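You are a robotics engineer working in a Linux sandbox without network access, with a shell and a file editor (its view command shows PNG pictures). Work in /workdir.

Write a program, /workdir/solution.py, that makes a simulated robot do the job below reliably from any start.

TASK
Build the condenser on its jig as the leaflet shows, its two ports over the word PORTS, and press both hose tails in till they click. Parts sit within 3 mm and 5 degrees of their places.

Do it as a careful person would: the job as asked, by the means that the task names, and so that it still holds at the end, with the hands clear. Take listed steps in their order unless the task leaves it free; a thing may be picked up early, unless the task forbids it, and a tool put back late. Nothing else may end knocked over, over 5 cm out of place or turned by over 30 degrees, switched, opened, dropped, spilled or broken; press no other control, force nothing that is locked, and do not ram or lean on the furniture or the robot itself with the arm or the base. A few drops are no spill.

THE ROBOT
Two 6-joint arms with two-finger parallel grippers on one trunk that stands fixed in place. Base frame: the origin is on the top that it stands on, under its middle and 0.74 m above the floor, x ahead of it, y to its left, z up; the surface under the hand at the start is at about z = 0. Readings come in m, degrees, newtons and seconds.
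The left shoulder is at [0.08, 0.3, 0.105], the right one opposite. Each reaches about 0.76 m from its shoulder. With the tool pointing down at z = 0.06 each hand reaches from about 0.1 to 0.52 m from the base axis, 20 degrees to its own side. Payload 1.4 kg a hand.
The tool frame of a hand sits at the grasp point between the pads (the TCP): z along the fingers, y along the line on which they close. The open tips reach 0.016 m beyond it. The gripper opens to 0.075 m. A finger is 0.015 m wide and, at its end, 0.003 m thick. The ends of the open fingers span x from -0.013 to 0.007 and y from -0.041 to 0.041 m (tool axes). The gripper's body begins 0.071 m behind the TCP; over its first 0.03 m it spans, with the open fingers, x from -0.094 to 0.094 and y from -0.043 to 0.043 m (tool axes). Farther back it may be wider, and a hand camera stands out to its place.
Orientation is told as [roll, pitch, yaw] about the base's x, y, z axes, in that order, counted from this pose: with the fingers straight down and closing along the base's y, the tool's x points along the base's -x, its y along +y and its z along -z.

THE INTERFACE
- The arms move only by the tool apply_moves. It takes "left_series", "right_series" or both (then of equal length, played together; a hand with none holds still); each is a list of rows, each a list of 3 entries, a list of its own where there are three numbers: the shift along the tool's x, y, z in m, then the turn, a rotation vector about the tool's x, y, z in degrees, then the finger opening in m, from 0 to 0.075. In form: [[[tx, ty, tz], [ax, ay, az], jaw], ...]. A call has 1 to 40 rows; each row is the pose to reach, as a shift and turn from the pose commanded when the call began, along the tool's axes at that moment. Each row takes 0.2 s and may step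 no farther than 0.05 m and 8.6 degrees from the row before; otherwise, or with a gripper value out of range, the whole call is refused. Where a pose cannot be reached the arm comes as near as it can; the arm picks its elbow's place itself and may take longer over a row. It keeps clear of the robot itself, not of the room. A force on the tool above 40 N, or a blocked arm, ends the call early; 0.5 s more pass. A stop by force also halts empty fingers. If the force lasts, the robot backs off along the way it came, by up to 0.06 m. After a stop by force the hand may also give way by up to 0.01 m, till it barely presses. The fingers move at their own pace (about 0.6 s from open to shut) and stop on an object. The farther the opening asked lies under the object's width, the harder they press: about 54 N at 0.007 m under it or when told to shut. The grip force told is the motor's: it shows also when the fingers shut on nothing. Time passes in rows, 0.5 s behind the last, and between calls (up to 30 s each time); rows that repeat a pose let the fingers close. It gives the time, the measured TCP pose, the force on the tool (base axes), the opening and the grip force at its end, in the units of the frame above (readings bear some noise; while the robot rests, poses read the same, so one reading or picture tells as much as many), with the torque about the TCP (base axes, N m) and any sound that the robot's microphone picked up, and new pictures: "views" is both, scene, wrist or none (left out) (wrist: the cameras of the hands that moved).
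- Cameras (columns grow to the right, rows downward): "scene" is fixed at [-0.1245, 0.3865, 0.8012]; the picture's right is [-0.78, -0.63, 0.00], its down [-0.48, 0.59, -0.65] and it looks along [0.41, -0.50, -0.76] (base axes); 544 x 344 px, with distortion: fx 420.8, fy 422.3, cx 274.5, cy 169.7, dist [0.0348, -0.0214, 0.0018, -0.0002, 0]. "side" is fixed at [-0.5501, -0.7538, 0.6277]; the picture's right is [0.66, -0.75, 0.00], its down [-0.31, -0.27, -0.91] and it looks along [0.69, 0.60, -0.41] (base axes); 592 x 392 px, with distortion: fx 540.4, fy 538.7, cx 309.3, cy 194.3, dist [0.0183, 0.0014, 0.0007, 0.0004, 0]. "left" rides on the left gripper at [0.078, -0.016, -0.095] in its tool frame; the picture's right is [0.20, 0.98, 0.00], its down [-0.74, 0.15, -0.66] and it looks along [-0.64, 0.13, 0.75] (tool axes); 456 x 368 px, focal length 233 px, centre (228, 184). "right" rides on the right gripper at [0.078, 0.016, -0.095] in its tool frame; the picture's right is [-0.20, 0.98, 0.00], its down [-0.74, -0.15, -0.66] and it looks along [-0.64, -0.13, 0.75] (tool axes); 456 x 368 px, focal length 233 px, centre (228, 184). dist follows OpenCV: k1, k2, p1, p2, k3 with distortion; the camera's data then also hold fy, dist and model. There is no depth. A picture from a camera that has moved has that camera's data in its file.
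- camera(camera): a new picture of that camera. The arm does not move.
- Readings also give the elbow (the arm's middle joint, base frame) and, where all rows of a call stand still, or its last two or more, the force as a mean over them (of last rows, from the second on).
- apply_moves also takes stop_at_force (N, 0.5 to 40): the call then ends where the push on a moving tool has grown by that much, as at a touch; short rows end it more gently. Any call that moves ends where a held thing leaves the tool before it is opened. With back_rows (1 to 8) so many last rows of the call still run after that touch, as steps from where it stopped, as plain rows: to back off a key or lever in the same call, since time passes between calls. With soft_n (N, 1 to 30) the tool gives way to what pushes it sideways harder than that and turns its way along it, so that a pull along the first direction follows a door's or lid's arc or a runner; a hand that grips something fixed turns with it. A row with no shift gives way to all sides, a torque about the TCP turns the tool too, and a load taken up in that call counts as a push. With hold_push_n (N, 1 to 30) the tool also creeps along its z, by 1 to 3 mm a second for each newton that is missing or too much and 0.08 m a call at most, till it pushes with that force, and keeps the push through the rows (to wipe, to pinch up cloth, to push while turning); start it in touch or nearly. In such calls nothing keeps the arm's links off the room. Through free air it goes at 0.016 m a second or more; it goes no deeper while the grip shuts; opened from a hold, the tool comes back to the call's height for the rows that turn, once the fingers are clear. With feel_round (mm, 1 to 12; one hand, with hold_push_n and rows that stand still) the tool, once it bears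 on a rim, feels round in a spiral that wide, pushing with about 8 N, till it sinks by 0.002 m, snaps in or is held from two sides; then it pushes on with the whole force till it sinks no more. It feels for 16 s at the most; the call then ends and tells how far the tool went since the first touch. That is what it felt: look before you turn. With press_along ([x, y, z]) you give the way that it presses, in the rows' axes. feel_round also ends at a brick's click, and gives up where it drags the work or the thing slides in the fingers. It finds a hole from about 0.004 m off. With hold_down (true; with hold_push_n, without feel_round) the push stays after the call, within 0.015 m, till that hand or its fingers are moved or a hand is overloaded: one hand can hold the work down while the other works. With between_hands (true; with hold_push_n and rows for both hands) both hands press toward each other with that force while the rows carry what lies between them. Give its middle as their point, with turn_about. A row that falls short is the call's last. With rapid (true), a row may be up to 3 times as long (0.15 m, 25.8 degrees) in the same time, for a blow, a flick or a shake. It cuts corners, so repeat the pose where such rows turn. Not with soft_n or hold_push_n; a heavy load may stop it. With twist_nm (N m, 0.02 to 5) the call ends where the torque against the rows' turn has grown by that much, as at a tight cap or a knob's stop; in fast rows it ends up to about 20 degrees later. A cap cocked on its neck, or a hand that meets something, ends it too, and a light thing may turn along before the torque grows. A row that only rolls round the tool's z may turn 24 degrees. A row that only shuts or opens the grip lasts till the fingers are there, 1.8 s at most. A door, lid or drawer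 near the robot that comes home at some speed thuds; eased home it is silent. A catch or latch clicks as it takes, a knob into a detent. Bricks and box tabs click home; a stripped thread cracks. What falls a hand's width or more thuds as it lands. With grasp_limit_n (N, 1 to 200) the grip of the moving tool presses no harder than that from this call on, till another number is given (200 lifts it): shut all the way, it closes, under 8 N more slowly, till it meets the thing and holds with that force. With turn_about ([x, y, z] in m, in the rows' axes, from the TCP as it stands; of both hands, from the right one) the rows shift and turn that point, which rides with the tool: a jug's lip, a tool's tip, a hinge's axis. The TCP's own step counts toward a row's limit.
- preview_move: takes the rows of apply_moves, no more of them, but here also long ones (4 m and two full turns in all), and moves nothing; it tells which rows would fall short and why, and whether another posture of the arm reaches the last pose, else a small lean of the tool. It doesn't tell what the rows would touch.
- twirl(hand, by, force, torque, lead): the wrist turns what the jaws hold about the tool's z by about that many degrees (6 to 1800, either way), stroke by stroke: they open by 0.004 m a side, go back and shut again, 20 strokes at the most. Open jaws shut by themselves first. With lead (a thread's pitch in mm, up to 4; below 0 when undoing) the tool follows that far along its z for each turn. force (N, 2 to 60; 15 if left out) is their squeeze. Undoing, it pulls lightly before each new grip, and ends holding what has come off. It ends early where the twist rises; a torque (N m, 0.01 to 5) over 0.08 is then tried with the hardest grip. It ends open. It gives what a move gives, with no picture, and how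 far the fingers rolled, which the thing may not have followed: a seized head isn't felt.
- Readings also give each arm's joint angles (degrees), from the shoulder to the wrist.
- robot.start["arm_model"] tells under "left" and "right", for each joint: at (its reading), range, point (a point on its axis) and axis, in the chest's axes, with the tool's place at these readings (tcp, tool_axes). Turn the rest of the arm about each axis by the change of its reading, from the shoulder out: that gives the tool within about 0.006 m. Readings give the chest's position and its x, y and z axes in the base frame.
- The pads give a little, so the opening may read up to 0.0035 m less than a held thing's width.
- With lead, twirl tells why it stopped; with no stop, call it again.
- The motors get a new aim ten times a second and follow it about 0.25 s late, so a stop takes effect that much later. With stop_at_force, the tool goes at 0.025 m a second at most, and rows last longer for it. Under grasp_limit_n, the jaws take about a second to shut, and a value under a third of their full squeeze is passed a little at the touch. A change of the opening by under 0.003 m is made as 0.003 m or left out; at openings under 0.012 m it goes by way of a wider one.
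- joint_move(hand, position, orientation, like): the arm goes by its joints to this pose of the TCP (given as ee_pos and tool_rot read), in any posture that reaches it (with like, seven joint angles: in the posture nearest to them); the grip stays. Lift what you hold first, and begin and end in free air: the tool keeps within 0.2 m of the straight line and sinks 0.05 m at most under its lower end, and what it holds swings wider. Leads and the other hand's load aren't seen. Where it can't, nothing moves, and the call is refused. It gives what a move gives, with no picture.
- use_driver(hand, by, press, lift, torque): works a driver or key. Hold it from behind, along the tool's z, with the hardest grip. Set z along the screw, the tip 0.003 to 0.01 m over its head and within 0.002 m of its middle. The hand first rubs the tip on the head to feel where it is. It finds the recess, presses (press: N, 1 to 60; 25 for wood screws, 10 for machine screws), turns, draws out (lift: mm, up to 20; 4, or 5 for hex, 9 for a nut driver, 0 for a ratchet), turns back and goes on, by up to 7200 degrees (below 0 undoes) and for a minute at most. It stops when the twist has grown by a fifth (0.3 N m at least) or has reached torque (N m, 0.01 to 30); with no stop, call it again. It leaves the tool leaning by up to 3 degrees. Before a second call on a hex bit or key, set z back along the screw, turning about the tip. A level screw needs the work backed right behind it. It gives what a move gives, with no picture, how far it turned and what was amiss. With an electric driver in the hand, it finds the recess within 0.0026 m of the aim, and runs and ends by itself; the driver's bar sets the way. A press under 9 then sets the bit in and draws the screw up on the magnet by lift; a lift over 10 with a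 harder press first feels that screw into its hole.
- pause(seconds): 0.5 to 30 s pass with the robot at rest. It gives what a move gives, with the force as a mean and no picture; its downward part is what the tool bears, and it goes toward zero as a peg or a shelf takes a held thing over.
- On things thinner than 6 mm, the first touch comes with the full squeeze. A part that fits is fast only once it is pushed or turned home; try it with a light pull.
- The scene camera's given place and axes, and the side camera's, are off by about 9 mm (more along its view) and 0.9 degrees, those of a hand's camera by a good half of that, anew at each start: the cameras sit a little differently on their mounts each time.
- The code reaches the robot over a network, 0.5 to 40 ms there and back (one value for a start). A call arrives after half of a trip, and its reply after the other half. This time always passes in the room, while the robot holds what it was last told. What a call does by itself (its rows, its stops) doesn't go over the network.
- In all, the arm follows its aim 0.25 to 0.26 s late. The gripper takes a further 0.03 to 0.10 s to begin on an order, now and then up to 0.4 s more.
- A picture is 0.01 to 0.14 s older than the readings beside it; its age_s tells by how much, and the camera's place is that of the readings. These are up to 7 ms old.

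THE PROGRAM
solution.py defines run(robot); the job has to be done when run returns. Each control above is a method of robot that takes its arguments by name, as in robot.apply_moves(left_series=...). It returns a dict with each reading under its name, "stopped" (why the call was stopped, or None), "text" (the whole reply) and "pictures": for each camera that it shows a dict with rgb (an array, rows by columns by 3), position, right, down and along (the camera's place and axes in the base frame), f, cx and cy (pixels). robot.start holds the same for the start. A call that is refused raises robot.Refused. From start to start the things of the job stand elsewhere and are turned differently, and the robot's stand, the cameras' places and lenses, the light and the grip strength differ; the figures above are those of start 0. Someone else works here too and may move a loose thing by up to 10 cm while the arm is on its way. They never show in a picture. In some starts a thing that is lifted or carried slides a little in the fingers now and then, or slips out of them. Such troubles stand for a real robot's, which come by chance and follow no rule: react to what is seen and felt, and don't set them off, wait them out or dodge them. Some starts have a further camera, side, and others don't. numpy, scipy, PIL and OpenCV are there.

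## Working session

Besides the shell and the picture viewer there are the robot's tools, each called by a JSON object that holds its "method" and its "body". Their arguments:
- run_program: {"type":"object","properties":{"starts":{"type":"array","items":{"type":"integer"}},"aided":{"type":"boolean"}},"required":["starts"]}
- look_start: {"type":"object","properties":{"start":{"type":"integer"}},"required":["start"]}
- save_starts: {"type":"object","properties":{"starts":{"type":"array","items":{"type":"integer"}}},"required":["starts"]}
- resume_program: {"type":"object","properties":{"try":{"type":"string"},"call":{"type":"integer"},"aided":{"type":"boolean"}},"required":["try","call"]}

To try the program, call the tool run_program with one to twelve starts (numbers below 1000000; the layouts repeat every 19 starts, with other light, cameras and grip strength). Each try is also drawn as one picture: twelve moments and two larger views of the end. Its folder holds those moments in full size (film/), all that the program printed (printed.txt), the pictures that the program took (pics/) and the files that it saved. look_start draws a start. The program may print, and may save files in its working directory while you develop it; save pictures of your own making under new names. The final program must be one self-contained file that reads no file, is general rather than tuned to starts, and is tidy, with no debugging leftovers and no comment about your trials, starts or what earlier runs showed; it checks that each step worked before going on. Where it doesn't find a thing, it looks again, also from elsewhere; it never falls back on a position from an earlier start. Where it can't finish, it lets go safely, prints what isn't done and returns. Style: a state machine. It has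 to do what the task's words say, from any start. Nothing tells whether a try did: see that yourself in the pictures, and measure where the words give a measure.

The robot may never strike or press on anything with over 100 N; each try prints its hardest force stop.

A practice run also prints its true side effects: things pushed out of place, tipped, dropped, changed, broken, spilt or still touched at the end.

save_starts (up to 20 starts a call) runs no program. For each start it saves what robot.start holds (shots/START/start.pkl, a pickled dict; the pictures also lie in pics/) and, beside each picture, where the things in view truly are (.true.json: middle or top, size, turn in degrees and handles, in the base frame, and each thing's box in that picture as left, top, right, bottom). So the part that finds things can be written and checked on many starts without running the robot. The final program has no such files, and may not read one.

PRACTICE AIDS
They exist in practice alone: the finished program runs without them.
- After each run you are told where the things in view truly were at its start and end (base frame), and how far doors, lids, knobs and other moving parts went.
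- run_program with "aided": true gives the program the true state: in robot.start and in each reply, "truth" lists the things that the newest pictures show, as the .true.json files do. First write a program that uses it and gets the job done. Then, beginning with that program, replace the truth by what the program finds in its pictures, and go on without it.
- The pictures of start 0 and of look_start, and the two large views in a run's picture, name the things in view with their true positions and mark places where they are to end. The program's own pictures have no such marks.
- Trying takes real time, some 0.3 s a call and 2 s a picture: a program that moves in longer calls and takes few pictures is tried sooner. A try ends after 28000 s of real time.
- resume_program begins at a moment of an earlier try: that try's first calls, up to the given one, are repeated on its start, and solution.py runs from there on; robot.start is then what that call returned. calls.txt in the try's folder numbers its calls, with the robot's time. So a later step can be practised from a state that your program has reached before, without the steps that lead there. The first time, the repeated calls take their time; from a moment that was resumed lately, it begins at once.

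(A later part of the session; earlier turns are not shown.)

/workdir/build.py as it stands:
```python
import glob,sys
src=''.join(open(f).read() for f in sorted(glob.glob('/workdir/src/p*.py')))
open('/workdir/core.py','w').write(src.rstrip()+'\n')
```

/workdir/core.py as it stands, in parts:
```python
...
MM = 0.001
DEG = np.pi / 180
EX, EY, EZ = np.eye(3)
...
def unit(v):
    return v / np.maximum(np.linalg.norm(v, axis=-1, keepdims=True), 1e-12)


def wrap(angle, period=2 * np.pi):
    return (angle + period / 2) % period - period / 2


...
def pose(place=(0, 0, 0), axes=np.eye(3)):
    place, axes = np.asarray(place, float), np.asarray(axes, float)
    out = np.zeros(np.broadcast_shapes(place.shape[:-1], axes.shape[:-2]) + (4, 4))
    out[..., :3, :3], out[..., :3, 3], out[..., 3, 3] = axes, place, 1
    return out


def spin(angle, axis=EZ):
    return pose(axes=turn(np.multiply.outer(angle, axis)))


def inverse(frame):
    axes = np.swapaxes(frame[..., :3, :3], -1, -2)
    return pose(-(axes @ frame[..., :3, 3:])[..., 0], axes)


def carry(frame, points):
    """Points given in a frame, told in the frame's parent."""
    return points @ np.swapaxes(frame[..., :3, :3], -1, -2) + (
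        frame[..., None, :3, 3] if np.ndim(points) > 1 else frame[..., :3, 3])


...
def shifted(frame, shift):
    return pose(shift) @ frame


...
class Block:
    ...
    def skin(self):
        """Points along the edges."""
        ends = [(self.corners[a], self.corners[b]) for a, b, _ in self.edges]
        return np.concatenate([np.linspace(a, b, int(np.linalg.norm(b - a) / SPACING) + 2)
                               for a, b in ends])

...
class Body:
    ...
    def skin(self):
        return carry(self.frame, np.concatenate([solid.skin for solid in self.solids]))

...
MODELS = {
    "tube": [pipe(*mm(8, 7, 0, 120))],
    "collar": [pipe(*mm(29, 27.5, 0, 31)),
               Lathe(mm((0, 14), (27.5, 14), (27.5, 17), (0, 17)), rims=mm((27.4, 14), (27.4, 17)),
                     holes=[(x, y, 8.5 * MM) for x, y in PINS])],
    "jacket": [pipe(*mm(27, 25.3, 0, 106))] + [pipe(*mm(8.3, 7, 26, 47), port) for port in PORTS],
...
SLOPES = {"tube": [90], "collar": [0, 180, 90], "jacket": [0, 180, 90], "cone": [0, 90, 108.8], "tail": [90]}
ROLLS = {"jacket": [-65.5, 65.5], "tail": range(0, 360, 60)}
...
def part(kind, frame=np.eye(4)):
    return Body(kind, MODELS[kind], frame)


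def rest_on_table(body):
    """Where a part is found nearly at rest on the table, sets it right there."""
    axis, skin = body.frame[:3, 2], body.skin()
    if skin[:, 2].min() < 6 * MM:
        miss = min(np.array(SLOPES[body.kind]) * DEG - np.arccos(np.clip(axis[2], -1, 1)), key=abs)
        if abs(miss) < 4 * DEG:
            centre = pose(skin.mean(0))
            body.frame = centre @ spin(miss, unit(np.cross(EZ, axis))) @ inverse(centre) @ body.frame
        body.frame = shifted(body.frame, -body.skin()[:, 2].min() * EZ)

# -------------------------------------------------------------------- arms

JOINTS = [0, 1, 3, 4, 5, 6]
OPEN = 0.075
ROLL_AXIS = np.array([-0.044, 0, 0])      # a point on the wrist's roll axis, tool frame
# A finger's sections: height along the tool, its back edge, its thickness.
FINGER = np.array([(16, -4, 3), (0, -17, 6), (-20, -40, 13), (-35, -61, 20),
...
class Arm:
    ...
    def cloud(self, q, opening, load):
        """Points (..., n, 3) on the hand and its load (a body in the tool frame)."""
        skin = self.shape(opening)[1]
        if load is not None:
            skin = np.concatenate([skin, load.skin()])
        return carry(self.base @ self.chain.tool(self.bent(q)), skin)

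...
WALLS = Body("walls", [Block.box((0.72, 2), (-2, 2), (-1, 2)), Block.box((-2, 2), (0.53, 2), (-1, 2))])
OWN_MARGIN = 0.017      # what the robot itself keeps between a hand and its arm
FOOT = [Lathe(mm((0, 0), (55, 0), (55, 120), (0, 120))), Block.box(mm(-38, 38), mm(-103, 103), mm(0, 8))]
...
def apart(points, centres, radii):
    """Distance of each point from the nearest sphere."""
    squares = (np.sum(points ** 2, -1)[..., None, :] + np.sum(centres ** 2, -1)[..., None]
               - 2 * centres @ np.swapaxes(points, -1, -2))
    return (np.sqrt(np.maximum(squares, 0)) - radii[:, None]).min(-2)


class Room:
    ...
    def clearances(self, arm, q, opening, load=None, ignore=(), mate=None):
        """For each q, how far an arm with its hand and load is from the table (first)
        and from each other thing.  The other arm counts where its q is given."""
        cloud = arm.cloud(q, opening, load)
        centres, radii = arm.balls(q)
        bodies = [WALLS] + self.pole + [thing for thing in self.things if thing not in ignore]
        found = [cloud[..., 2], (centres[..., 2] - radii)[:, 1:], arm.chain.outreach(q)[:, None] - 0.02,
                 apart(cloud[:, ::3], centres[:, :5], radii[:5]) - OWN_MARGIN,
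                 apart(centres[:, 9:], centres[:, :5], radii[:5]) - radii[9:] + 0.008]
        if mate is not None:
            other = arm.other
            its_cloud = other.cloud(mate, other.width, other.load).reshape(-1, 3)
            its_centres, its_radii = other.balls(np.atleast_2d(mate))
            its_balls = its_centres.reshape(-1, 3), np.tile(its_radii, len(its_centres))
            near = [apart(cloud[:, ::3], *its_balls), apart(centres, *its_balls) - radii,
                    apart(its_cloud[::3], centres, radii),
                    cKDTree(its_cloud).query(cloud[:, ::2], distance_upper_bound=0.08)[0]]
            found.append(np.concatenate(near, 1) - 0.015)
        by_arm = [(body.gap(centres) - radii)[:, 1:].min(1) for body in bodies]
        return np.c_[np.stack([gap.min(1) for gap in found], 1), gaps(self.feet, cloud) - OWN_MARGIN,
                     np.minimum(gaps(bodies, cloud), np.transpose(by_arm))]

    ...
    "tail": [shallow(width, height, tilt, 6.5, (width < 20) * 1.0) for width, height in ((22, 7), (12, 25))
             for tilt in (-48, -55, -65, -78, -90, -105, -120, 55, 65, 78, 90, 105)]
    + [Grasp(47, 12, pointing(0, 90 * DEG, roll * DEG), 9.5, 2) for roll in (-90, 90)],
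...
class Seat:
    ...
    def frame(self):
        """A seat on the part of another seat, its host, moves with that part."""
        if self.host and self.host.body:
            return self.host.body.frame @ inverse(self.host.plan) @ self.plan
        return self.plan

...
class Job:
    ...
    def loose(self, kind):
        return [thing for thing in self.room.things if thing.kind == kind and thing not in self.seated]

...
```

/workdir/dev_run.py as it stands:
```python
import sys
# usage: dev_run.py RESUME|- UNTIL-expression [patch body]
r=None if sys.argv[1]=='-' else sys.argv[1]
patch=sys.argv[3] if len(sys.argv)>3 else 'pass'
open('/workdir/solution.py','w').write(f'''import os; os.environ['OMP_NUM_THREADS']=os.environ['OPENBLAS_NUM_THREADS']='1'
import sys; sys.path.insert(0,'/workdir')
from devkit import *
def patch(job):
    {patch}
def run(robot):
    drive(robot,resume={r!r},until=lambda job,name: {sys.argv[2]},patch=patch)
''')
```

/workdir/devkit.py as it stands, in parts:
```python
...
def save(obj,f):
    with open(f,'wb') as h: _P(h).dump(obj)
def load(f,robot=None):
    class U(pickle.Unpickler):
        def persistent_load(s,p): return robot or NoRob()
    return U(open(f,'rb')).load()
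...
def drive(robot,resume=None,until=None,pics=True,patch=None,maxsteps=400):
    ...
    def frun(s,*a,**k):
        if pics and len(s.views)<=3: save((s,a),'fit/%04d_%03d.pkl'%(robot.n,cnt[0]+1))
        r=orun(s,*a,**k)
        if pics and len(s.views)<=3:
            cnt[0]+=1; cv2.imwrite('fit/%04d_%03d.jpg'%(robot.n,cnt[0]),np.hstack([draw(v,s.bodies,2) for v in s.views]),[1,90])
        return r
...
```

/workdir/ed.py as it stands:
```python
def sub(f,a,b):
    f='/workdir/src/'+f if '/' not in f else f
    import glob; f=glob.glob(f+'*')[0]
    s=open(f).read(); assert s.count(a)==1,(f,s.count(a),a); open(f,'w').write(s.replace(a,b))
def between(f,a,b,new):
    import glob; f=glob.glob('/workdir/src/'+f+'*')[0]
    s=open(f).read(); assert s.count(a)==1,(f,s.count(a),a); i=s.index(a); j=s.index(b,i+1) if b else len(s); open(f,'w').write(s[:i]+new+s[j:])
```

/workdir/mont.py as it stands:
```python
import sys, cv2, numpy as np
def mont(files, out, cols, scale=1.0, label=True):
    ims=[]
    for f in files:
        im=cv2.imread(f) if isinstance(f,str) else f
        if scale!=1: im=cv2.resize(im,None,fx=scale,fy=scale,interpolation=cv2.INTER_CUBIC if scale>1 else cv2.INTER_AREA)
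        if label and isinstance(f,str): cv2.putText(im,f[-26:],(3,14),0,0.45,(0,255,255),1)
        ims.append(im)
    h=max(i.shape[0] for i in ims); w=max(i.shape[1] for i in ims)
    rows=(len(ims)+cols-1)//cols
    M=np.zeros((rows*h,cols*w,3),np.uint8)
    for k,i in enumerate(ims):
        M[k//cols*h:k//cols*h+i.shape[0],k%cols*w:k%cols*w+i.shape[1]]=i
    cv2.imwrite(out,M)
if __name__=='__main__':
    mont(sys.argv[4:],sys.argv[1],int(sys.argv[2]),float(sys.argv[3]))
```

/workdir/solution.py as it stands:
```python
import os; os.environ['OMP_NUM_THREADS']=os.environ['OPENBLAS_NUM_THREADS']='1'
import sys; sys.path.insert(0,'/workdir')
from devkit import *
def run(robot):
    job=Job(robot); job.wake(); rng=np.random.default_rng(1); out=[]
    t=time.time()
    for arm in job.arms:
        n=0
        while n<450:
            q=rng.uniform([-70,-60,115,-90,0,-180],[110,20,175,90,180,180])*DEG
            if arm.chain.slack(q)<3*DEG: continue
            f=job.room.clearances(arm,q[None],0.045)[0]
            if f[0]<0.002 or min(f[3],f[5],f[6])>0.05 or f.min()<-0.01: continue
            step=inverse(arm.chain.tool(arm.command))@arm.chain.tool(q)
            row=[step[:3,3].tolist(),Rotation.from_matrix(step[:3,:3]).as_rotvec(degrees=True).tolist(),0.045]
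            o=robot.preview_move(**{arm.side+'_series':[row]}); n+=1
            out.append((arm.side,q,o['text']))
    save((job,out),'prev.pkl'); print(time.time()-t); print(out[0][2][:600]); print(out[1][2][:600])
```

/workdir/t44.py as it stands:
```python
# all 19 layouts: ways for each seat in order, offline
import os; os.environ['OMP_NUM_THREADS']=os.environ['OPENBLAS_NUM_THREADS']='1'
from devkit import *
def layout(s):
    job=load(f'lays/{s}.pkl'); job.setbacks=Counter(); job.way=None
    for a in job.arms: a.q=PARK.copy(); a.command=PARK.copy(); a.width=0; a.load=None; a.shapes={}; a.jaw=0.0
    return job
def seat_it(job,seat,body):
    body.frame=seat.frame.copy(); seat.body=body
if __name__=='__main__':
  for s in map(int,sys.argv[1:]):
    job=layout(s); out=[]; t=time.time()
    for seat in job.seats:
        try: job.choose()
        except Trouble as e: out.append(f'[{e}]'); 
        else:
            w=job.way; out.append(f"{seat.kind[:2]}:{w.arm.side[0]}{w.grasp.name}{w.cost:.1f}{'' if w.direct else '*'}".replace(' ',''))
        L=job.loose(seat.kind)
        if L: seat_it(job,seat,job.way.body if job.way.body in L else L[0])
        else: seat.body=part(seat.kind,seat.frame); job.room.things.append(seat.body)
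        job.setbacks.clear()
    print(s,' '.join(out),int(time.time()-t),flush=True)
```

```bash
cd /workdir && cat ed.py; cat t47.py t48.py; python3 - <<'E'
from ed import *
sub('p4',"apart(cloud[:, ::3], centres[:, :5], radii[:5]) - OWN_MARGIN,","apart(cloud[:, ::3], centres[:, :5], radii[:5]),")
E
python3 build.py; time python3 t45.py
```

```text
def sub(f,a,b):
    f='/workdir/src/'+f if '/' not in f else f
    import glob; f=glob.glob(f+'*')[0]
    s=open(f).read(); assert s.count(a)==1,(f,s.count(a),a); open(f,'w').write(s.replace(a,b))
def between(f,a,b,new):
    import glob; f=glob.glob('/workdir/src/'+f+'*')[0]
    s=open(f).read(); assert s.count(a)==1,(f,s.count(a),a); i=s.index(a); j=s.index(b,i+1) if b else len(s); open(f,'w').write(s[:i]+new+s[j:])
from devkit import *
import re
class Robot:
    def __setstate__(s,d): pass
import __main__; __main__.Robot=Robot
job,out=load('runs/029_start0/prev.pkl')
if __name__=='__main__':
  c=Counter(re.sub(r'[-\d.]+','#',t)[:260] for _,_,t in out)
  for k,v in c.most_common(16): print(v,k)
from t47 import *
from scipy.optimize import differential_evolution
S=[]
for side,q,t in out:
    arm=[a for a in job.arms if a.side==side][0]
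    bad='no clear posture' in t
    if not bad and 'every row' not in t: continue
    skin=arm.shape(0.045)[1]; cloud=carry(arm.chain.tool(q),skin)-arm.chain.points[0]*(1,1,0)
    c,r=arm.balls(q)
    cam=(skin[:,0]>0.02); fing=(skin[:,2]>-0.055)
    near=np.linalg.norm(cloud[:,:2],axis=1)<0.16
    S.append((bad,cloud[near],np.where(cam,0,np.where(fing,1,2))[near],c-arm.chain.points[0]*(1,1,0),q))
bad=np.array([s[0] for s in S])
print('envelope of OK samples: min radius by z and group; min max(|x|,|y|)')
for g,n in enumerate(('cam','finger','rail')):
    P=np.concatenate([s[1][s[2]==g] for s in S if not s[0]])
    print(n,[(z,int(np.hypot(*P[m,:2].T).min()/MM),int(np.abs(P[m,:2]).max(1).min()/MM)) for z in range(0,150,12) for m in [(P[:,2]>=z*MM)&(P[:,2]<z*MM+0.012)] if m.any()])
P=np.concatenate([s[1] for s in S if not s[0]])
print('plate', [(z,int(np.abs(P[m,0]).min()/MM)) for z in range(0,40,4) for m in [(P[:,2]>=z*MM)&(P[:,2]<z*MM+0.004)&(np.abs(P[:,1])>0.06)&(np.abs(P[:,1])<0.1)] if m.any()])
W=np.concatenate([s[3][9:] for s in S if not s[0]]); print('wrist balls',np.hypot(*W[:,:2].T).reshape(-1,6).min(0)/MM)
allP=np.concatenate([s[1] for s in S]); G=np.concatenate([s[2] for s in S]); idx=np.concatenate([[k]*len(s[1]) for k,s in enumerate(S)]).astype(int)
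keep=(np.abs(allP[:,0])<0.1)&(allP[:,2]<0.15); allP,G,idx=allP[keep],G[keep],idx[keep]
def box(P,h,top):
    d=np.maximum(np.c_[np.abs(P[:,:2])-h,P[:,2]-top],0); return np.linalg.norm(d,axis=1)
def gapf(p):
    g=np.minimum(box(allP,p[0:2],p[2]),box(allP,p[3:5],p[5]))-p[6:9][G]
    o=np.full(len(S),0.1); np.minimum.at(o,idx,g); return o
def loss(p):
    o=gapf(p); return np.sum(1/(1+np.exp(np.clip(np.where(bad,-o,o)/0.001,-30,30))))
r=differential_evolution(loss,[(0.02,0.06),(0.02,0.06),(0.03,0.12),(0.02,0.06),(0.06,0.12),(0,0.03),(0,0.04),(0,0.04),(0,0.04)],maxiter=40,popsize=8,seed=1,polish=False)
o=gapf(r.x); print(r.x/MM,r.fun,'bad but predicted ok',(bad&(o>0)).sum(),'ok but predicted bad',(~bad&(o<0)).sum())
for k in np.flatnonzero(bad&(o>0.002)): print(int(o[k]/MM),np.round(S[k][4]/DEG),np.round(np.hypot(*S[k][3][9:,:2].T)/MM),np.round(S[k][3][9:,2]/MM))
0 [ 172.31 -314.37    9.5 ] [-0.82  0.57  0.  ] r 113
    right 0 [(np.float64(5.3), (7, -120), 0, 'table', np.float64(3.3), 11), (np.float64(1.8), (7, -112), 0, 'footR', np.float64(3.2), 14), (np.float64(-0.5), (25, -120), 0, 'footR', np.float64(3.3), 11)]
    right -15 [(np.float64(5.3), (7, -120), 0, 'table', np.float64(3.3), 12), (np.float64(5.2), (7, -112), 0, 'table', np.float64(3.2), 14), (np.float64(5.1), (7, -105), 0, 'table', np.float64(3.1), 16)]
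    right 15 [(np.float64(0.8), (25, -120), 0, 'footR', np.float64(3.3), 11), (np.float64(-1.8), (7, -120), 0, 'self', np.float64(3.3), 10), (np.float64(-6.3), (7, -112), 0, 'self', np.float64(3.2), 13)]
    right -30 [(np.float64(5.3), (7, -120), 0, 'table', np.float64(3.3), 13), (np.float64(5.2), (7, -112), 0, 'table', np.float64(3.2), 15), (np.float64(3.9), (7, -105), 0, 'footR', np.float64(3.1), 16)]
    right 30 [(np.float64(-4.4), (25, -120), 0, 'jacket', np.float64(3.3), 10), (np.float64(-10.3), (7, -120), 0, 'self', np.float64(3.3), 10), (np.float64(-15.1), (25, -105), 0, 'self', np.float64(3.1), 15)]
    left 0 [(np.float64(-24.8), 'ends', 23, 'footR', np.float64(1.2), 44), (np.float64(-60.5), (25, -48), 0, 'footR', np.float64(2.7), 26)]
    left -15 [(np.float64(-47.0), (25, -55), 0, 'footR', np.float64(2.7), 18), (np.float64(-47.5), (7, -48), 0, 'footR', np.float64(2.7), 41), (np.float64(-47.6), (25, -48), 0, 'footR', np.float64(2.7), 47)]
    left 15 [(np.float64(-31.2), 'ends', 23, 'footR', np.float64(1.2), 61), (np.float64(-34.0), 'ends', 22, 'footR', np.float64(1.3), 37)]
    left -30 [(np.float64(-32.3), (7, -55), 0, 'footR', np.float64(2.7), 16), (np.float64(-33.2), (7, -48), 0, 'footR', np.float64(2.7), 51), (np.float64(-36.4), (25, -55), 0, 'footR', np.float64(2.7), 37)]
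    left 30 [(np.float64(-31.2), 'ends', 23, 'footR', np.float64(1.2), 69), (np.float64(-32.2), 'ends', 22, 'footR', np.float64(1.3), 48)]
1 [ 188.39 -345.67    9.5 ] [-0.94  0.34  0.  ] r 136
    right 0 [(np.float64(5.3), (7, -120), 0, 'table', np.float64(3.2), 5), (np.float64(5.3), (25, -120), 0, 'table', np.float64(3.2), 6), (np.float64(3.8), (7, -112), 0, 'self', np.float64(3.2), 10)]
    right -15 [(np.float64(5.3), (7, -120), 0, 'table', np.float64(3.2), 6), (np.float64(5.3), (25, -120), 0, 'table', np.float64(3.2), 7), (np.float64(5.2), (7, -112), 0, 'table', np.float64(3.2), 10)]
    right 15 [(np.float64(5.3), (7, -120), 0, 'table', np.float64(3.2), 6), (np.float64(3.2), (7, -112), 0, 'self', np.float64(3.2), 10), (np.float64(2.9), 'ends', 16, 'footR', np.float64(2.0), 15)]
    right -30 [(np.float64(5.3), (7, -120), 0, 'table', np.float64(3.2), 7), (np.float64(5.3), (25, -120), 0, 'table', np.float64(3.2), 8), (np.float64(5.2), (7, -112), 0, 'table', np.float64(3.2), 11)]
    right 30 [(np.float64(5.3), (7, -120), 0, 'table', np.float64(3.2), 7), (np.float64(5.2), (7, -112), 0, 'table', np.float64(3.2), 11), (np.float64(4.7), 'ends', 18, 'footR', np.float64(3.0), 17)]
    left 0 [(np.float64(-3.8), 'ends', 23, 'footR', np.float64(1.4), 39)]
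    left 15 [(np.float64(-7.5), 'ends', 23, 'footR', np.float64(1.4), 52)]
    left 30 [(np.float64(-19.6), 'ends', 23, 'footR', np.float64(1.4), 55)]
1 [ 259.52 -160.51    9.5 ] [-0.86 -0.51  0.  ] r 243
    right 0 [(np.float64(5.0), (25, -90), 0, 'table', np.float64(3.0), 23), (np.float64(4.9), (7, -78), 0, 'table', np.float64(2.9), 34), (np.float64(4.9), (25, -78), 0, 'table', np.float64(2.9), 33)]
    right -15 [(np.float64(5.0), (25, -90), 0, 'table', np.float64(3.0), 23), (np.float64(4.9), (7, -78), 0, 'table', np.float64(2.9), 33), (np.float64(4.9), (25, -78), 0, 'table', np.float64(2.9), 32)]
    right 15 [(np.float64(5.0), (25, -90), 0, 'table', np.float64(3.0), 23), (np.float64(4.9), (7, -78), 0, 'table', np.float64(2.9), 34), (np.float64(4.9), (25, -78), 0, 'table', np.float64(2.9), 33)]
    right -30 [(np.float64(5.1), (25, -105), 0, 'table', np.float64(3.1), 12), (np.float64(5.0), (25, -90), 0, 'table', np.float64(3.0), 23), (np.float64(4.9), (7, -78), 0, 'table', np.float64(2.9), 32)]
    right 30 [(np.float64(5.0), (25, -90), 0, 'table', np.float64(3.0), 23), (np.float64(5.0), 'ends', 18, 'table', np.float64(3.0), 14), (np.float64(4.9), (7, -78), 0, 'table', np.float64(2.9), 33)]
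    left 0 [(np.float64(-0.4), 'ends', 20, 'tail', np.float64(1.7), 33), (np.float64(-0.8), 'ends', 21, 'tail', np.float64(1.4), 53), (np.float64(-1.0), 'ends', 22, 'tail', np.float64(1.3), 71)]
    left -15 [(np.float64(-1.6), 'ends', 23, 'tail', np.float64(1.4), 56), (np.float64(-1.7), 'ends', 20, 'tail', np.float64(1.7), 33), (np.float64(-2.0), 'ends', 21, 'tail', np.float64(1.4), 53)]
    left 15 [(np.float64(3.4), 'ends', 23, 'table', np.float64(1.4), 61), (np.float64(3.0), 'ends', 22, 'tail', np.float64(1.3), 67), (np.float64(2.7), (7, 135), 18, 'tail', np.float64(2.6), 24)]
    left -30 [(np.float64(5.2), (25, 65), 18, 'table', np.float64(3.2), 15), (np.float64(5.2), (7, 65), 18, 'table', np.float64(3.2), 18), (np.float64(5.1), (25, 78), 18, 'table', np.float64(3.1), 8)]
    left 30 [(np.float64(4.9), (25, 105), 18, 'table', np.float64(2.9), 8), (np.float64(4.9), (7, 105), 18, 'table', np.float64(2.9), 9), (np.float64(4.7), (7, 120), 18, 'table', np.float64(2.7), 31)]
7 [ 163.52 -249.88    9.84] [-1.    0.07  0.  ] r 115
    right 0 [(np.float64(4.0), (7, -120), 6, 'table', np.float64(2.0), 10), (np.float64(3.2), (25, -120), 7, 'table', np.float64(1.2), 9), (np.float64(3.1), (25, -105), 7, 'table', np.float64(1.1), 13)]
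    right -15 [(np.float64(4.3), (25, -120), 6, 'table', np.float64(2.3), 11), (np.float64(4.0), (7, -120), 6, 'table', np.float64(2.0), 11), (np.float64(4.0), (7, -112), 6, 'table', np.float64(2.0), 14)]
    right 15 [(np.float64(1.7), (7, -112), 7, 'tail', np.float64(0.6), 11), (np.float64(-0.8), (7, -120), 7, 'tail', np.float64(0.7), 8), (np.float64(-0.8), (25, -120), 6, 'footR', np.float64(2.3), 9)]
    right -30 [(np.float64(4.1), (25, -120), 6, 'footR', np.float64(2.3), 12), (np.float64(4.0), (7, -120), 6, 'table', np.float64(2.0), 12), (np.float64(4.0), (7, -112), 6, 'table', np.float64(2.0), 15)]
    right 30 [(np.float64(-0.8), (25, -120), 6, 'footR', np.float64(2.3), 9), (np.float64(-1.9), (25, -120), 7, 'tail', np.float64(1.2), 9), (np.float64(-4.1), (7, -120), 7, 'tail', np.float64(0.7), 8)]
    left 0 [(np.float64(-24.3), 'ends', 29, 'footR', np.float64(1.7), 76), (np.float64(-33.2), 'ends', 28, 'footR', np.float64(1.6), 57), (np.float64(-39.9), 'ends', 27, 'footR', np.float64(1.8), 34)]
    left -15 [(np.float64(-16.3), 'ends', 29, 'footR', np.float64(1.7), 63), (np.float64(-21.7), (7, -65), 7, 'footR', np.float64(0.2), 14), (np.float64(-27.2), (25, -65), 7, 'footR', np.float64(0.8), 15)]
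    left 15 [(np.float64(-26.2), 'ends', 29, 'footR', np.float64(1.7), 75), (np.float64(-29.1), 'ends', 28, 'footR', np.float64(1.6), 59), (np.float64(-30.1), 'ends', 27, 'footR', np.float64(1.8), 36)]
    left -30 [(np.float64(-1.7), 'ends', 29, 'footR', np.float64(1.7), 52), (np.float64(-13.2), (7, -65), 7, 'footR', np.float64(0.2), 26), (np.float64(-17.2), (7, -55), 7, 'footR', np.float64(0.1), 43)]
    left 30 [(np.float64(2.1), (7, 135), 25, 'table', np.float64(0.1), 6), (np.float64(-2.0), (25, -120), 7, 'footR', np.float64(1.2), 15), (np.float64(-4.1), (7, -120), 7, 'tail', np.float64(0.7), 8)]
14 [ 155.3 -332.2    9.5] [-0.75  0.66  0.  ] r 101
    right 0 [(np.float64(3.4), (7, -120), 0, 'self', np.float64(3.2), 12), (np.float64(-5.5), (7, -112), 0, 'footR', np.float64(3.2), 15), (np.float64(-6.5), (25, -120), 0, 'footR', np.float64(3.2), 12)]
    right -15 [(np.float64(4.3), (7, -120), 0, 'footR', np.float64(3.2), 13), (np.float64(4.3), (7, -112), 0, 'footR', np.float64(3.2), 15), (np.float64(0.2), (7, -105), 0, 'footR', np.float64(3.1), 17)]
    right 15 [(np.float64(-1.7), (25, -120), 0, 'footR', np.float64(3.2), 12), (np.float64(-9.6), (7, -120), 0, 'self', np.float64(3.2), 11), (np.float64(-13.5), (7, -112), 0, 'self', np.float64(3.2), 14)]
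    right -30 [(np.float64(1.4), (7, -120), 0, 'footR', np.float64(3.2), 14), (np.float64(1.0), (7, -112), 0, 'footR', np.float64(3.2), 16), (np.float64(-0.5), (7, -105), 0, 'footR', np.float64(3.1), 17)]
    right 30 [(np.float64(-9.2), (25, -120), 0, 'self', np.float64(3.2), 12), (np.float64(-17.0), (7, -120), 0, 'self', np.float64(3.2), 11), (np.float64(-21.6), (25, -105), 0, 'self', np.float64(3.1), 16)]
    left -15 [(np.float64(-56.8), (25, -48), 0, 'footR', np.float64(2.7), 40), (np.float64(-57.0), (7, -48), 0, 'footR', np.float64(2.7), 26)]
    left 15 [(np.float64(-37.3), 'ends', 23, 'footR', np.float64(1.4), 49)]
    left -30 [(np.float64(-42.4), (7, -48), 0, 'footR', np.float64(2.7), 40), (np.float64(-46.4), (25, -48), 0, 'footR', np.float64(2.7), 49)]
    left 30 [(np.float64(-39.1), 'ends', 23, 'footR', np.float64(1.4), 61), (np.float64(-39.8), 'ends', 22, 'footR', np.float64(1.3), 31)]
15 [ 159.54 -375.2     9.5 ] [-0.94  0.35  0.  ] r 125
    right 0 [(np.float64(0.6), (7, -120), 0, 'self', np.float64(3.2), 8), (np.float64(-6.9), (7, -112), 0, 'self', np.float64(3.2), 12), (np.float64(-10.0), 'ends', 17, 'footR', np.float64(2.4), 16)]
    right -15 [(np.float64(1.5), (25, -120), 0, 'footR', np.float64(3.3), 8), (np.float64(1.3), (7, -120), 0, 'self', np.float64(3.2), 8), (np.float64(-7.4), (7, -112), 0, 'self', np.float64(3.2), 11)]
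    right 15 [(np.float64(2.9), (7, -120), 0, 'self', np.float64(3.2), 9), (np.float64(-3.3), (7, -112), 0, 'footR', np.float64(3.2), 12), (np.float64(-7.4), 'ends', 18, 'footR', np.float64(3.0), 17)]
    right -30 [(np.float64(5.3), (7, -120), 0, 'table', np.float64(3.2), 8), (np.float64(4.8), (25, -120), 0, 'footR', np.float64(3.3), 9), (np.float64(3.7), (7, -112), 0, 'self', np.float64(3.2), 12)]
    right 30 [(np.float64(5.3), (7, -120), 0, 'table', np.float64(3.2), 10), (np.float64(-1.7), (7, -112), 0, 'footR', np.float64(3.2), 13), (np.float64(-5.3), 'ends', 15, 'footR', np.float64(1.9), 10)]
    left 15 [(np.float64(-35.2), 'ends', 23, 'footR', np.float64(1.2), 30)]
    left 30 [(np.float64(-53.6), 'ends', 23, 'footR', np.float64(1.2), 35)]
real	0m8.509s
user	0m7.616s
sys	0m0.850s
```

```bash
cd /workdir && python3 - <<'E'
from ed import *
sub('p4',"apart(cloud[:, ::3], centres[:, :5], radii[:5]),","apart(cloud[:, ::3], centres[:, :5], radii[:5]) + 0.008,")
sub('p4',"OWN_MARGIN = 0.017      # what the robot itself keeps between a hand and its arm","OWN_MARGIN = 0.014      # what the robot itself keeps between a hand and a foot")
sub('p8',"for tilt in (-48, -55, -65, -78, -90, -105, -120, 55, 65, 78, 90, 105)]","for tilt in (-48, -55, -65, -78, -90, -105, -120, -128, 55, 65, 78, 90, 105, 120)]")
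between('p2','def rest_on_table',None,'''def rest_on_table(body):
    """Where a part is found nearly at rest on the table, sets it right there."""
    def settle(angles, angle, reach, axis):
        miss = min(wrap(np.array(angles) * DEG - angle), key=abs)
        if abs(miss) < reach:
            centre = pose(carry(body.frame, MODELS[body.kind][0].ball[0][2] * EZ))
            body.frame = centre @ spin(miss, axis) @ inverse(centre) @ body.frame

    if body.skin()[:, 2].min() < 6 * MM:
        axis = body.frame[:3, 2]
        settle(SLOPES[body.kind], np.arccos(np.clip(axis[2], -1, 1)), 4 * DEG, unit(np.cross(EZ, axis)))
        x, y, z = body.frame[2, :3]
        if body.kind in ROLLS and abs(z) < 0.01:
            settle(ROLLS[body.kind], np.arctan2(y, -x), 31 * DEG, body.frame[:3, 2])
        body.frame = shifted(body.frame, -body.skin()[:, 2].min() * EZ)
''')
E
python3 build.py; python3 - <<'E'
from t44 import *
for kind,rolls in (('tail',(3,70,200)),('jacket',(60,-70))):
  for r in rolls:
    b=part(kind,pose([0.2,0,0.01])@spin(1.0)@spin(92*DEG,EY)@spin(r*DEG)); rest_on_table(b)
    x,y,z=b.frame[2,:3]; print(kind,r,np.arctan2(y,-x)/DEG,z,b.place/MM, b.skin()[:,2].min())
for s in list(range(17))+[18]:
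    job=load(f'lays/{s}.pkl')
    for b in job.loose('tail'): rest_on_table(b)
    save(job,f'lays/{s}.pkl')
E
(python3 t44.py 0 1 7 14 15 2 3 4 5 > /tmp/a.txt & python3 t44.py 6 8 9 10 11 12 13 16 18 > /tmp/b.txt; wait); cat /tmp/a.txt /tmp/b.txt
```

```text
tail 3 9.545491730604918e-15 1.5631905210912454e-16 [200.    -0.     9.53] 0.0
tail 70 60.00000000000001 1.5068983465412184e-16 [200.    -0.     9.53] 0.0
tail 200 -180.0 1.4373600797839202e-16 [200.    -0.     9.53] 0.0
jacket 60 65.5 1.5507158663868363e-16 [199.98  -0.03  27.04] 0.0
jacket -70 -65.5 1.4749175308114114e-16 [199.98  -0.03  27.04] 0.0
0 tu:l(110,25)0.4 tu:r(110,25)1.1 tu:r(110,35)2.3 tu:r(110,35)3.4 co:l(22,-33)4.3 ja:r(80,40)1.1 ta:r(7,-65)4.4 ta:r(7,-120)1.9* co:r(22,-33)2.8 co:r(64,30)0.4 24
1 tu:r(110,25)0.4 tu:r(110,25)0.8 tu:r(110,25)1.8 tu:r(110,35)3.9 co:l(22,-33)4.1 ja:r(80,40)0.8 ta:r(7,-65)3.2 ta:r(7,-120)2.5* co:l(22,-33)2.7 co:r(64,30)0.4 21
7 tu:l(110,35)0.9 tu:r(110,35)1.4 tu:r(110,45)2.8 tu:r(110,55)4.3 co:r(22,-33)3.6 ja:r(80,40)0.8 ta:r(7,-65)2.5 ta:r(7,-120)1.9* co:l(22,-33)3.1 co:r(64,30)0.4 14
14 tu:l(110,35)0.8 tu:r(110,35)1.5 tu:r(110,35)2.4 tu:r(110,45)4.0 co:r(22,-33)3.4 ja:r(80,40)0.8 ta:r(7,-78)2.7 ta:r(7,-120)2.3* co:r(22,-33)2.0 co:r(64,30)0.4 16
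15 tu:r(110,25)0.5 tu:r(110,25)1.0 tu:r(110,35)2.3 tu:r(110,35)3.9 co:l(22,-33)1.1* ja:r(80,40)0.8 ta:r(7,-65)4.9 ta:r(7,-120)2.4* co:r(22,-33)2.4 co:r(64,30)0.4 20
2 tu:l(110,35)0.9 tu:r(110,35)1.4 tu:r(110,45)2.8 tu:r(110,55)4.2 co:l(22,-33)3.8 ja:r(80,40)0.8 ta:r(7,-48)2.7 ta:r(7,-78)2.5 co:r(22,-33)2.2 co:l(64,50)1.1 21
3 tu:r(110,35)0.9 tu:r(110,35)1.4 tu:r(110,35)2.5 tu:r(110,45)4.1 co:r(22,-33)3.6 ja:r(80,40)0.8 ta:r(7,-65)2.5 ta:rends4.2* co:r(22,-33)2.6 co:r(64,30)0.4 19
4 tu:l(110,35)0.9 tu:r(110,45)1.9 tu:r(110,45)2.8 tu:r(110,55)4.2 co:r(22,-33)3.8 ja:r(80,40)0.8 ta:r(7,-65)2.6 ta:r(7,-120)2.0* co:l(20,35)4.8 co:r(64,30)0.4 20
5 tu:l(110,35)0.9 tu:r(110,35)1.5 tu:r(110,45)2.8 tu:r(110,45)4.0 co:r(22,-33)3.6 ja:r(80,40)0.8 ta:r(7,-78)3.0 ta:r(7,-90)1.7* co:r(22,-33)2.6 co:r(64,30)0.4 20
6 tu:r(110,35)0.8 tu:r(110,45)1.9 tu:r(110,55)3.5 tu:l(110,45)4.5 co:r(22,-33)3.7 ja:r(80,40)0.8 ta:r(25,-55)3.4 ta:r(7,-78)2.4 co:r(22,-33)2.4 co:r(64,30)0.4 15
8 tu:l(110,35)0.8 tu:r(110,35)1.4 tu:r(110,35)2.4 tu:r(110,45)4.0 co:r(22,-33)3.6 ja:r(80,40)0.8 ta:r(7,-65)4.2 ta:r(7,-90)1.8* co:r(20,20)3.8 co:r(64,30)0.4 19
9 tu:r(110,35)0.9 tu:r(110,45)1.9 tu:r(110,55)3.5 tu:r(110,55)4.3 co:r(22,-33)3.3 ja:r(80,40)0.8 ta:r(7,-78)2.6 ta:r(7,-78)2.4 co:r(22,-33)2.3 co:r(64,30)0.4 15
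10 tu:l(110,25)0.4 tu:r(110,25)1.0 tu:r(110,35)2.3 tu:r(110,35)3.5 co:l(22,-33)3.4 ja:r(80,40)0.8 ta:l(7,-65)2.3 ta:r(7,-65)2.5 co:r(20,-26)3.8 co:r(64,30)0.4 19
11 tu:l(110,25)0.5 tu:r(110,35)1.4 tu:l(110,-25)2.5 tu:r(110,45)3.9 co:r(22,-33)4.2 ja:r(80,40)0.8 ta:r(7,-65)2.4 ta:r(7,-105)1.7* co:l(20,-26)3.4 co:r(64,30)0.4 19
12 tu:l(110,25)0.4 tu:r(110,35)1.4 tu:r(110,35)2.3 tu:r(110,35)3.5 co:l(22,-33)3.4 ja:r(80,40)0.8 ta:l(7,-65)2.4 ta:l(7,105)2.6 co:l(22,-33)2.2 co:r(64,30)0.4 23
13 tu:r(110,25)0.4 tu:r(110,35)1.3 tu:r(110,45)2.8 tu:l(110,25)4.0 co:l(22,-33)3.8 ja:r(80,40)0.8 ta:r(7,-48)2.6 ta:r(7,-105)2.4* co:l(20,35)4.0 co:r(64,30)0.4 20
16 tu:l(110,25)0.5 tu:l(110,25)1.1 tu:r(110,45)2.8 tu:l(110,25)4.0 co:l(22,-33)3.8 ja:r(80,40)0.8 ta:r(7,-65)2.3 ta:r(7,-65)2.3 co:l(20,-26)3.8 co:r(64,30)0.4 23
18 tu:l(110,25)0.4 tu:l(110,25)1.1 tu:l(110,-25)2.6 tu:l(110,25)3.9 co:l(22,-33)3.5 ja:r(80,40)0.9 ta:r(7,-65)2.3 ta:r(7,-78)2.4 co:l(22,-33)2.2 co:l(64,30)0.4 23
```

```bash
cd /workdir && sed -i 's/if pics and len(s.views)<=3: save/if pics and len(s.views)==2: save/; s/if pics and len(s.views)<=3:$/if pics and len(s.views)==2:/' devkit.py && grep -n "len(s.views)" devkit.py && python3 dev_run.py - "False" && df -h /workdir | tail -1 && du -sh runs
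```

```text
81:        if pics and len(s.views)==2: save((s,a),'fit/%04d_%03d.pkl'%(robot.n,cnt[0]+1))
83:        if pics and len(s.views)==2:
/dev/vda        252G  5.8G   76G   8% /
4.3G	runs
```

{"method": "run_program", "body": {"starts": [4]}}

```text
start 4: the program ran to its end; ended at 1588 s after 772 calls; force stops 0; side effects: none; picture: runs/030_start4/film.png
truly, at the start (base frame, m): vapour tube middle [0.399, 0.256, 0.076], turned -78.0 degrees; vapour tube middle [0.409, 0.209, 0.076], turned -78.0 degrees; vapour tube middle [0.418, 0.162, 0.076], turned -78.0 degrees; vapour tube middle [0.428, 0.115, 0.076], turned -78.0 degrees; drilled collar middle [0.142, -0.192, 0.016], turned 42.0 degrees; drilled collar middle [0.456, -0.001, 0.016], turned 42.0 degrees; water jacket middle [0.411, -0.234, 0.053], turned -66.0 degrees; copper cone middle [0.32, -0.449, 0.033], turned 140.0 degrees; brass hose tail middle [0.262, -0.242, 0.01], turned -8.0 degrees; brass hose tail middle [0.179, -0.347, 0.01], turned -1.0 degrees; peg board middle [0.414, 0.186, 0.021], turned -78.0 degrees; leaflet middle [0.647, -0.196, 0.133], turned -88.0 degrees
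truly, at the end (base frame, m): vapour tube middle [0.33, -0.11, 0.082], turned -79.0 degrees; vapour tube middle [0.33, -0.09, 0.082], turned -34.0 degrees; vapour tube middle [0.35, -0.09, 0.082], turned -79.0 degrees; vapour tube middle [0.35, -0.11, 0.082], turned -157.0 degrees; drilled collar middle [0.34, -0.1, 0.137], turned 177.0 degrees; drilled collar middle [0.34, -0.1, 0.028], turned -90.0 degrees; water jacket middle [0.33, -0.1, 0.082], turned -89.0 degrees; copper cone middle [0.34, -0.1, 0.171], turned -141.0 degrees; brass hose tail middle [0.282, -0.101, 0.057], turned 91.0 degrees; brass hose tail middle [0.282, -0.101, 0.107], turned -89.0 degrees; peg board middle [0.413, 0.185, 0.021], turned -78.0 degrees; leaflet middle [0.647, -0.196, 0.133], turned -88.0 degrees
calls 772 seated 10 wall 2243
```

```bash
cd /workdir; grep -n -E "^\*\*|!!|Error|^the |^a tube|MOVED|put down" runs/030_start4/log.txt; grep -E "^>" runs/030_start4/log.txt | awk '{printf "%s:%s:%s ", $2,$3,$4}'
```

```text
40:a tube left (110 35) 0.9 True
60:  grip 0.49 [0.69 0.11 -0.22 0.07 2.64 -0.04] MOVED
69:  grip 0.5 [0.66 0.05 -0.08 0.1 2.61 -0.08] MOVED
86:a tube right (110 45) 1.9 True
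97:  grip 0.54 [6.27 -0.81 5.54 -0.28 -0.25 0.08] MOVED
131:a tube right (110 45) 2.8 True
170:a tube right (110 55) 4.2 True
211:the lower collar right (22 -33) 3.8 True
264:the jacket right (80 40) 0.8 True
270:** trouble: the jacket is not where it was
312:the jacket left (94 50) 1.7 True
369:the lower hose tail right (7 -65) 2.6 True
425:the upper hose tail right (7 -120) 2 False
435:  put down [0.29 0.04 0.01] [0.95 -0.3 0] 1.77 0
440:the upper hose tail left (7 90) 1.9 True
490:the upper collar left (20 35) 5.5 True
504:** trouble: the collar has slipped out of the fingers
544:the upper collar right (23 -38) 3.2 True
613:the cone right (64 30) 0.4 True
627:  grip 0.46 [2.66 -0.07 4.02 0.13 -0.2 -0.09] MOVED
628:** trouble: the cone has slid in the fingers
wake:0:0 survey:4:5 study:66:162 choose:66:185 reach:66:190 take:78:224 bring:80:229 insert:85:246 release:118:313 verify:120:317 choose:124:325 choose:124:325 reach:124:328 take:141:361 bring:143:367 insert:147:380 release:168:438 verify:170:442 choose:174:451 choose:174:451 reach:174:454 take:191:481 bring:193:487 insert:198:503 release:216:554 verify:218:558 choose:223:569 choose:223:569 reach:223:570 take:238:594 bring:240:599 insert:246:615 release:267:671 verify:269:675 choose:273:682 choose:273:682 reach:273:683 take:287:715 bring:289:720 insert:294:746 release:326:868 verify:328:873 choose:332:882 choose:332:882 reach:332:884 recover:337:898 survey:337:899 study:394:1034 choose:394:1051 reach:394:1053 take:403:1082 bring:405:1087 insert:410:1102 release:455:1224 verify:457:1228 choose:459:1231 choose:459:1231 reach:459:1234 take:469:1254 bring:471:1259 insert:476:1276 press:489:1322 straighten:498:1359 release:503:1375 verify:505:1383 choose:507:1386 choose:507:1386 reach:507:1388 take:516:1409 put_down:518:1412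 choose:527:1442 reach:527:1444 take:540:1462 bring:542:1466 insert:547:1483 press:562:1520 straighten:571:1549 release:573:1553 verify:575:1558 choose:578:1565 choose:578:1565 reach:578:1566 take:592:1592 bring:594:1596 recover:596:1604 survey:596:1604 study:650:1719 choose:650:1752 reach:650:1752 take:663:1796 bring:665:1800 insert:671:1816 release:716:2078 verify:718:2087 choose:720:2092 choose:720:2092 reach:720:2093 take:732:2128 bring:734:2134 recover:738:2150 bring:738:2150 insert:742:2159 release:766:2228 verify:768:2233 choose:770:2237 choose:770:2237 finish:770:2237 
```

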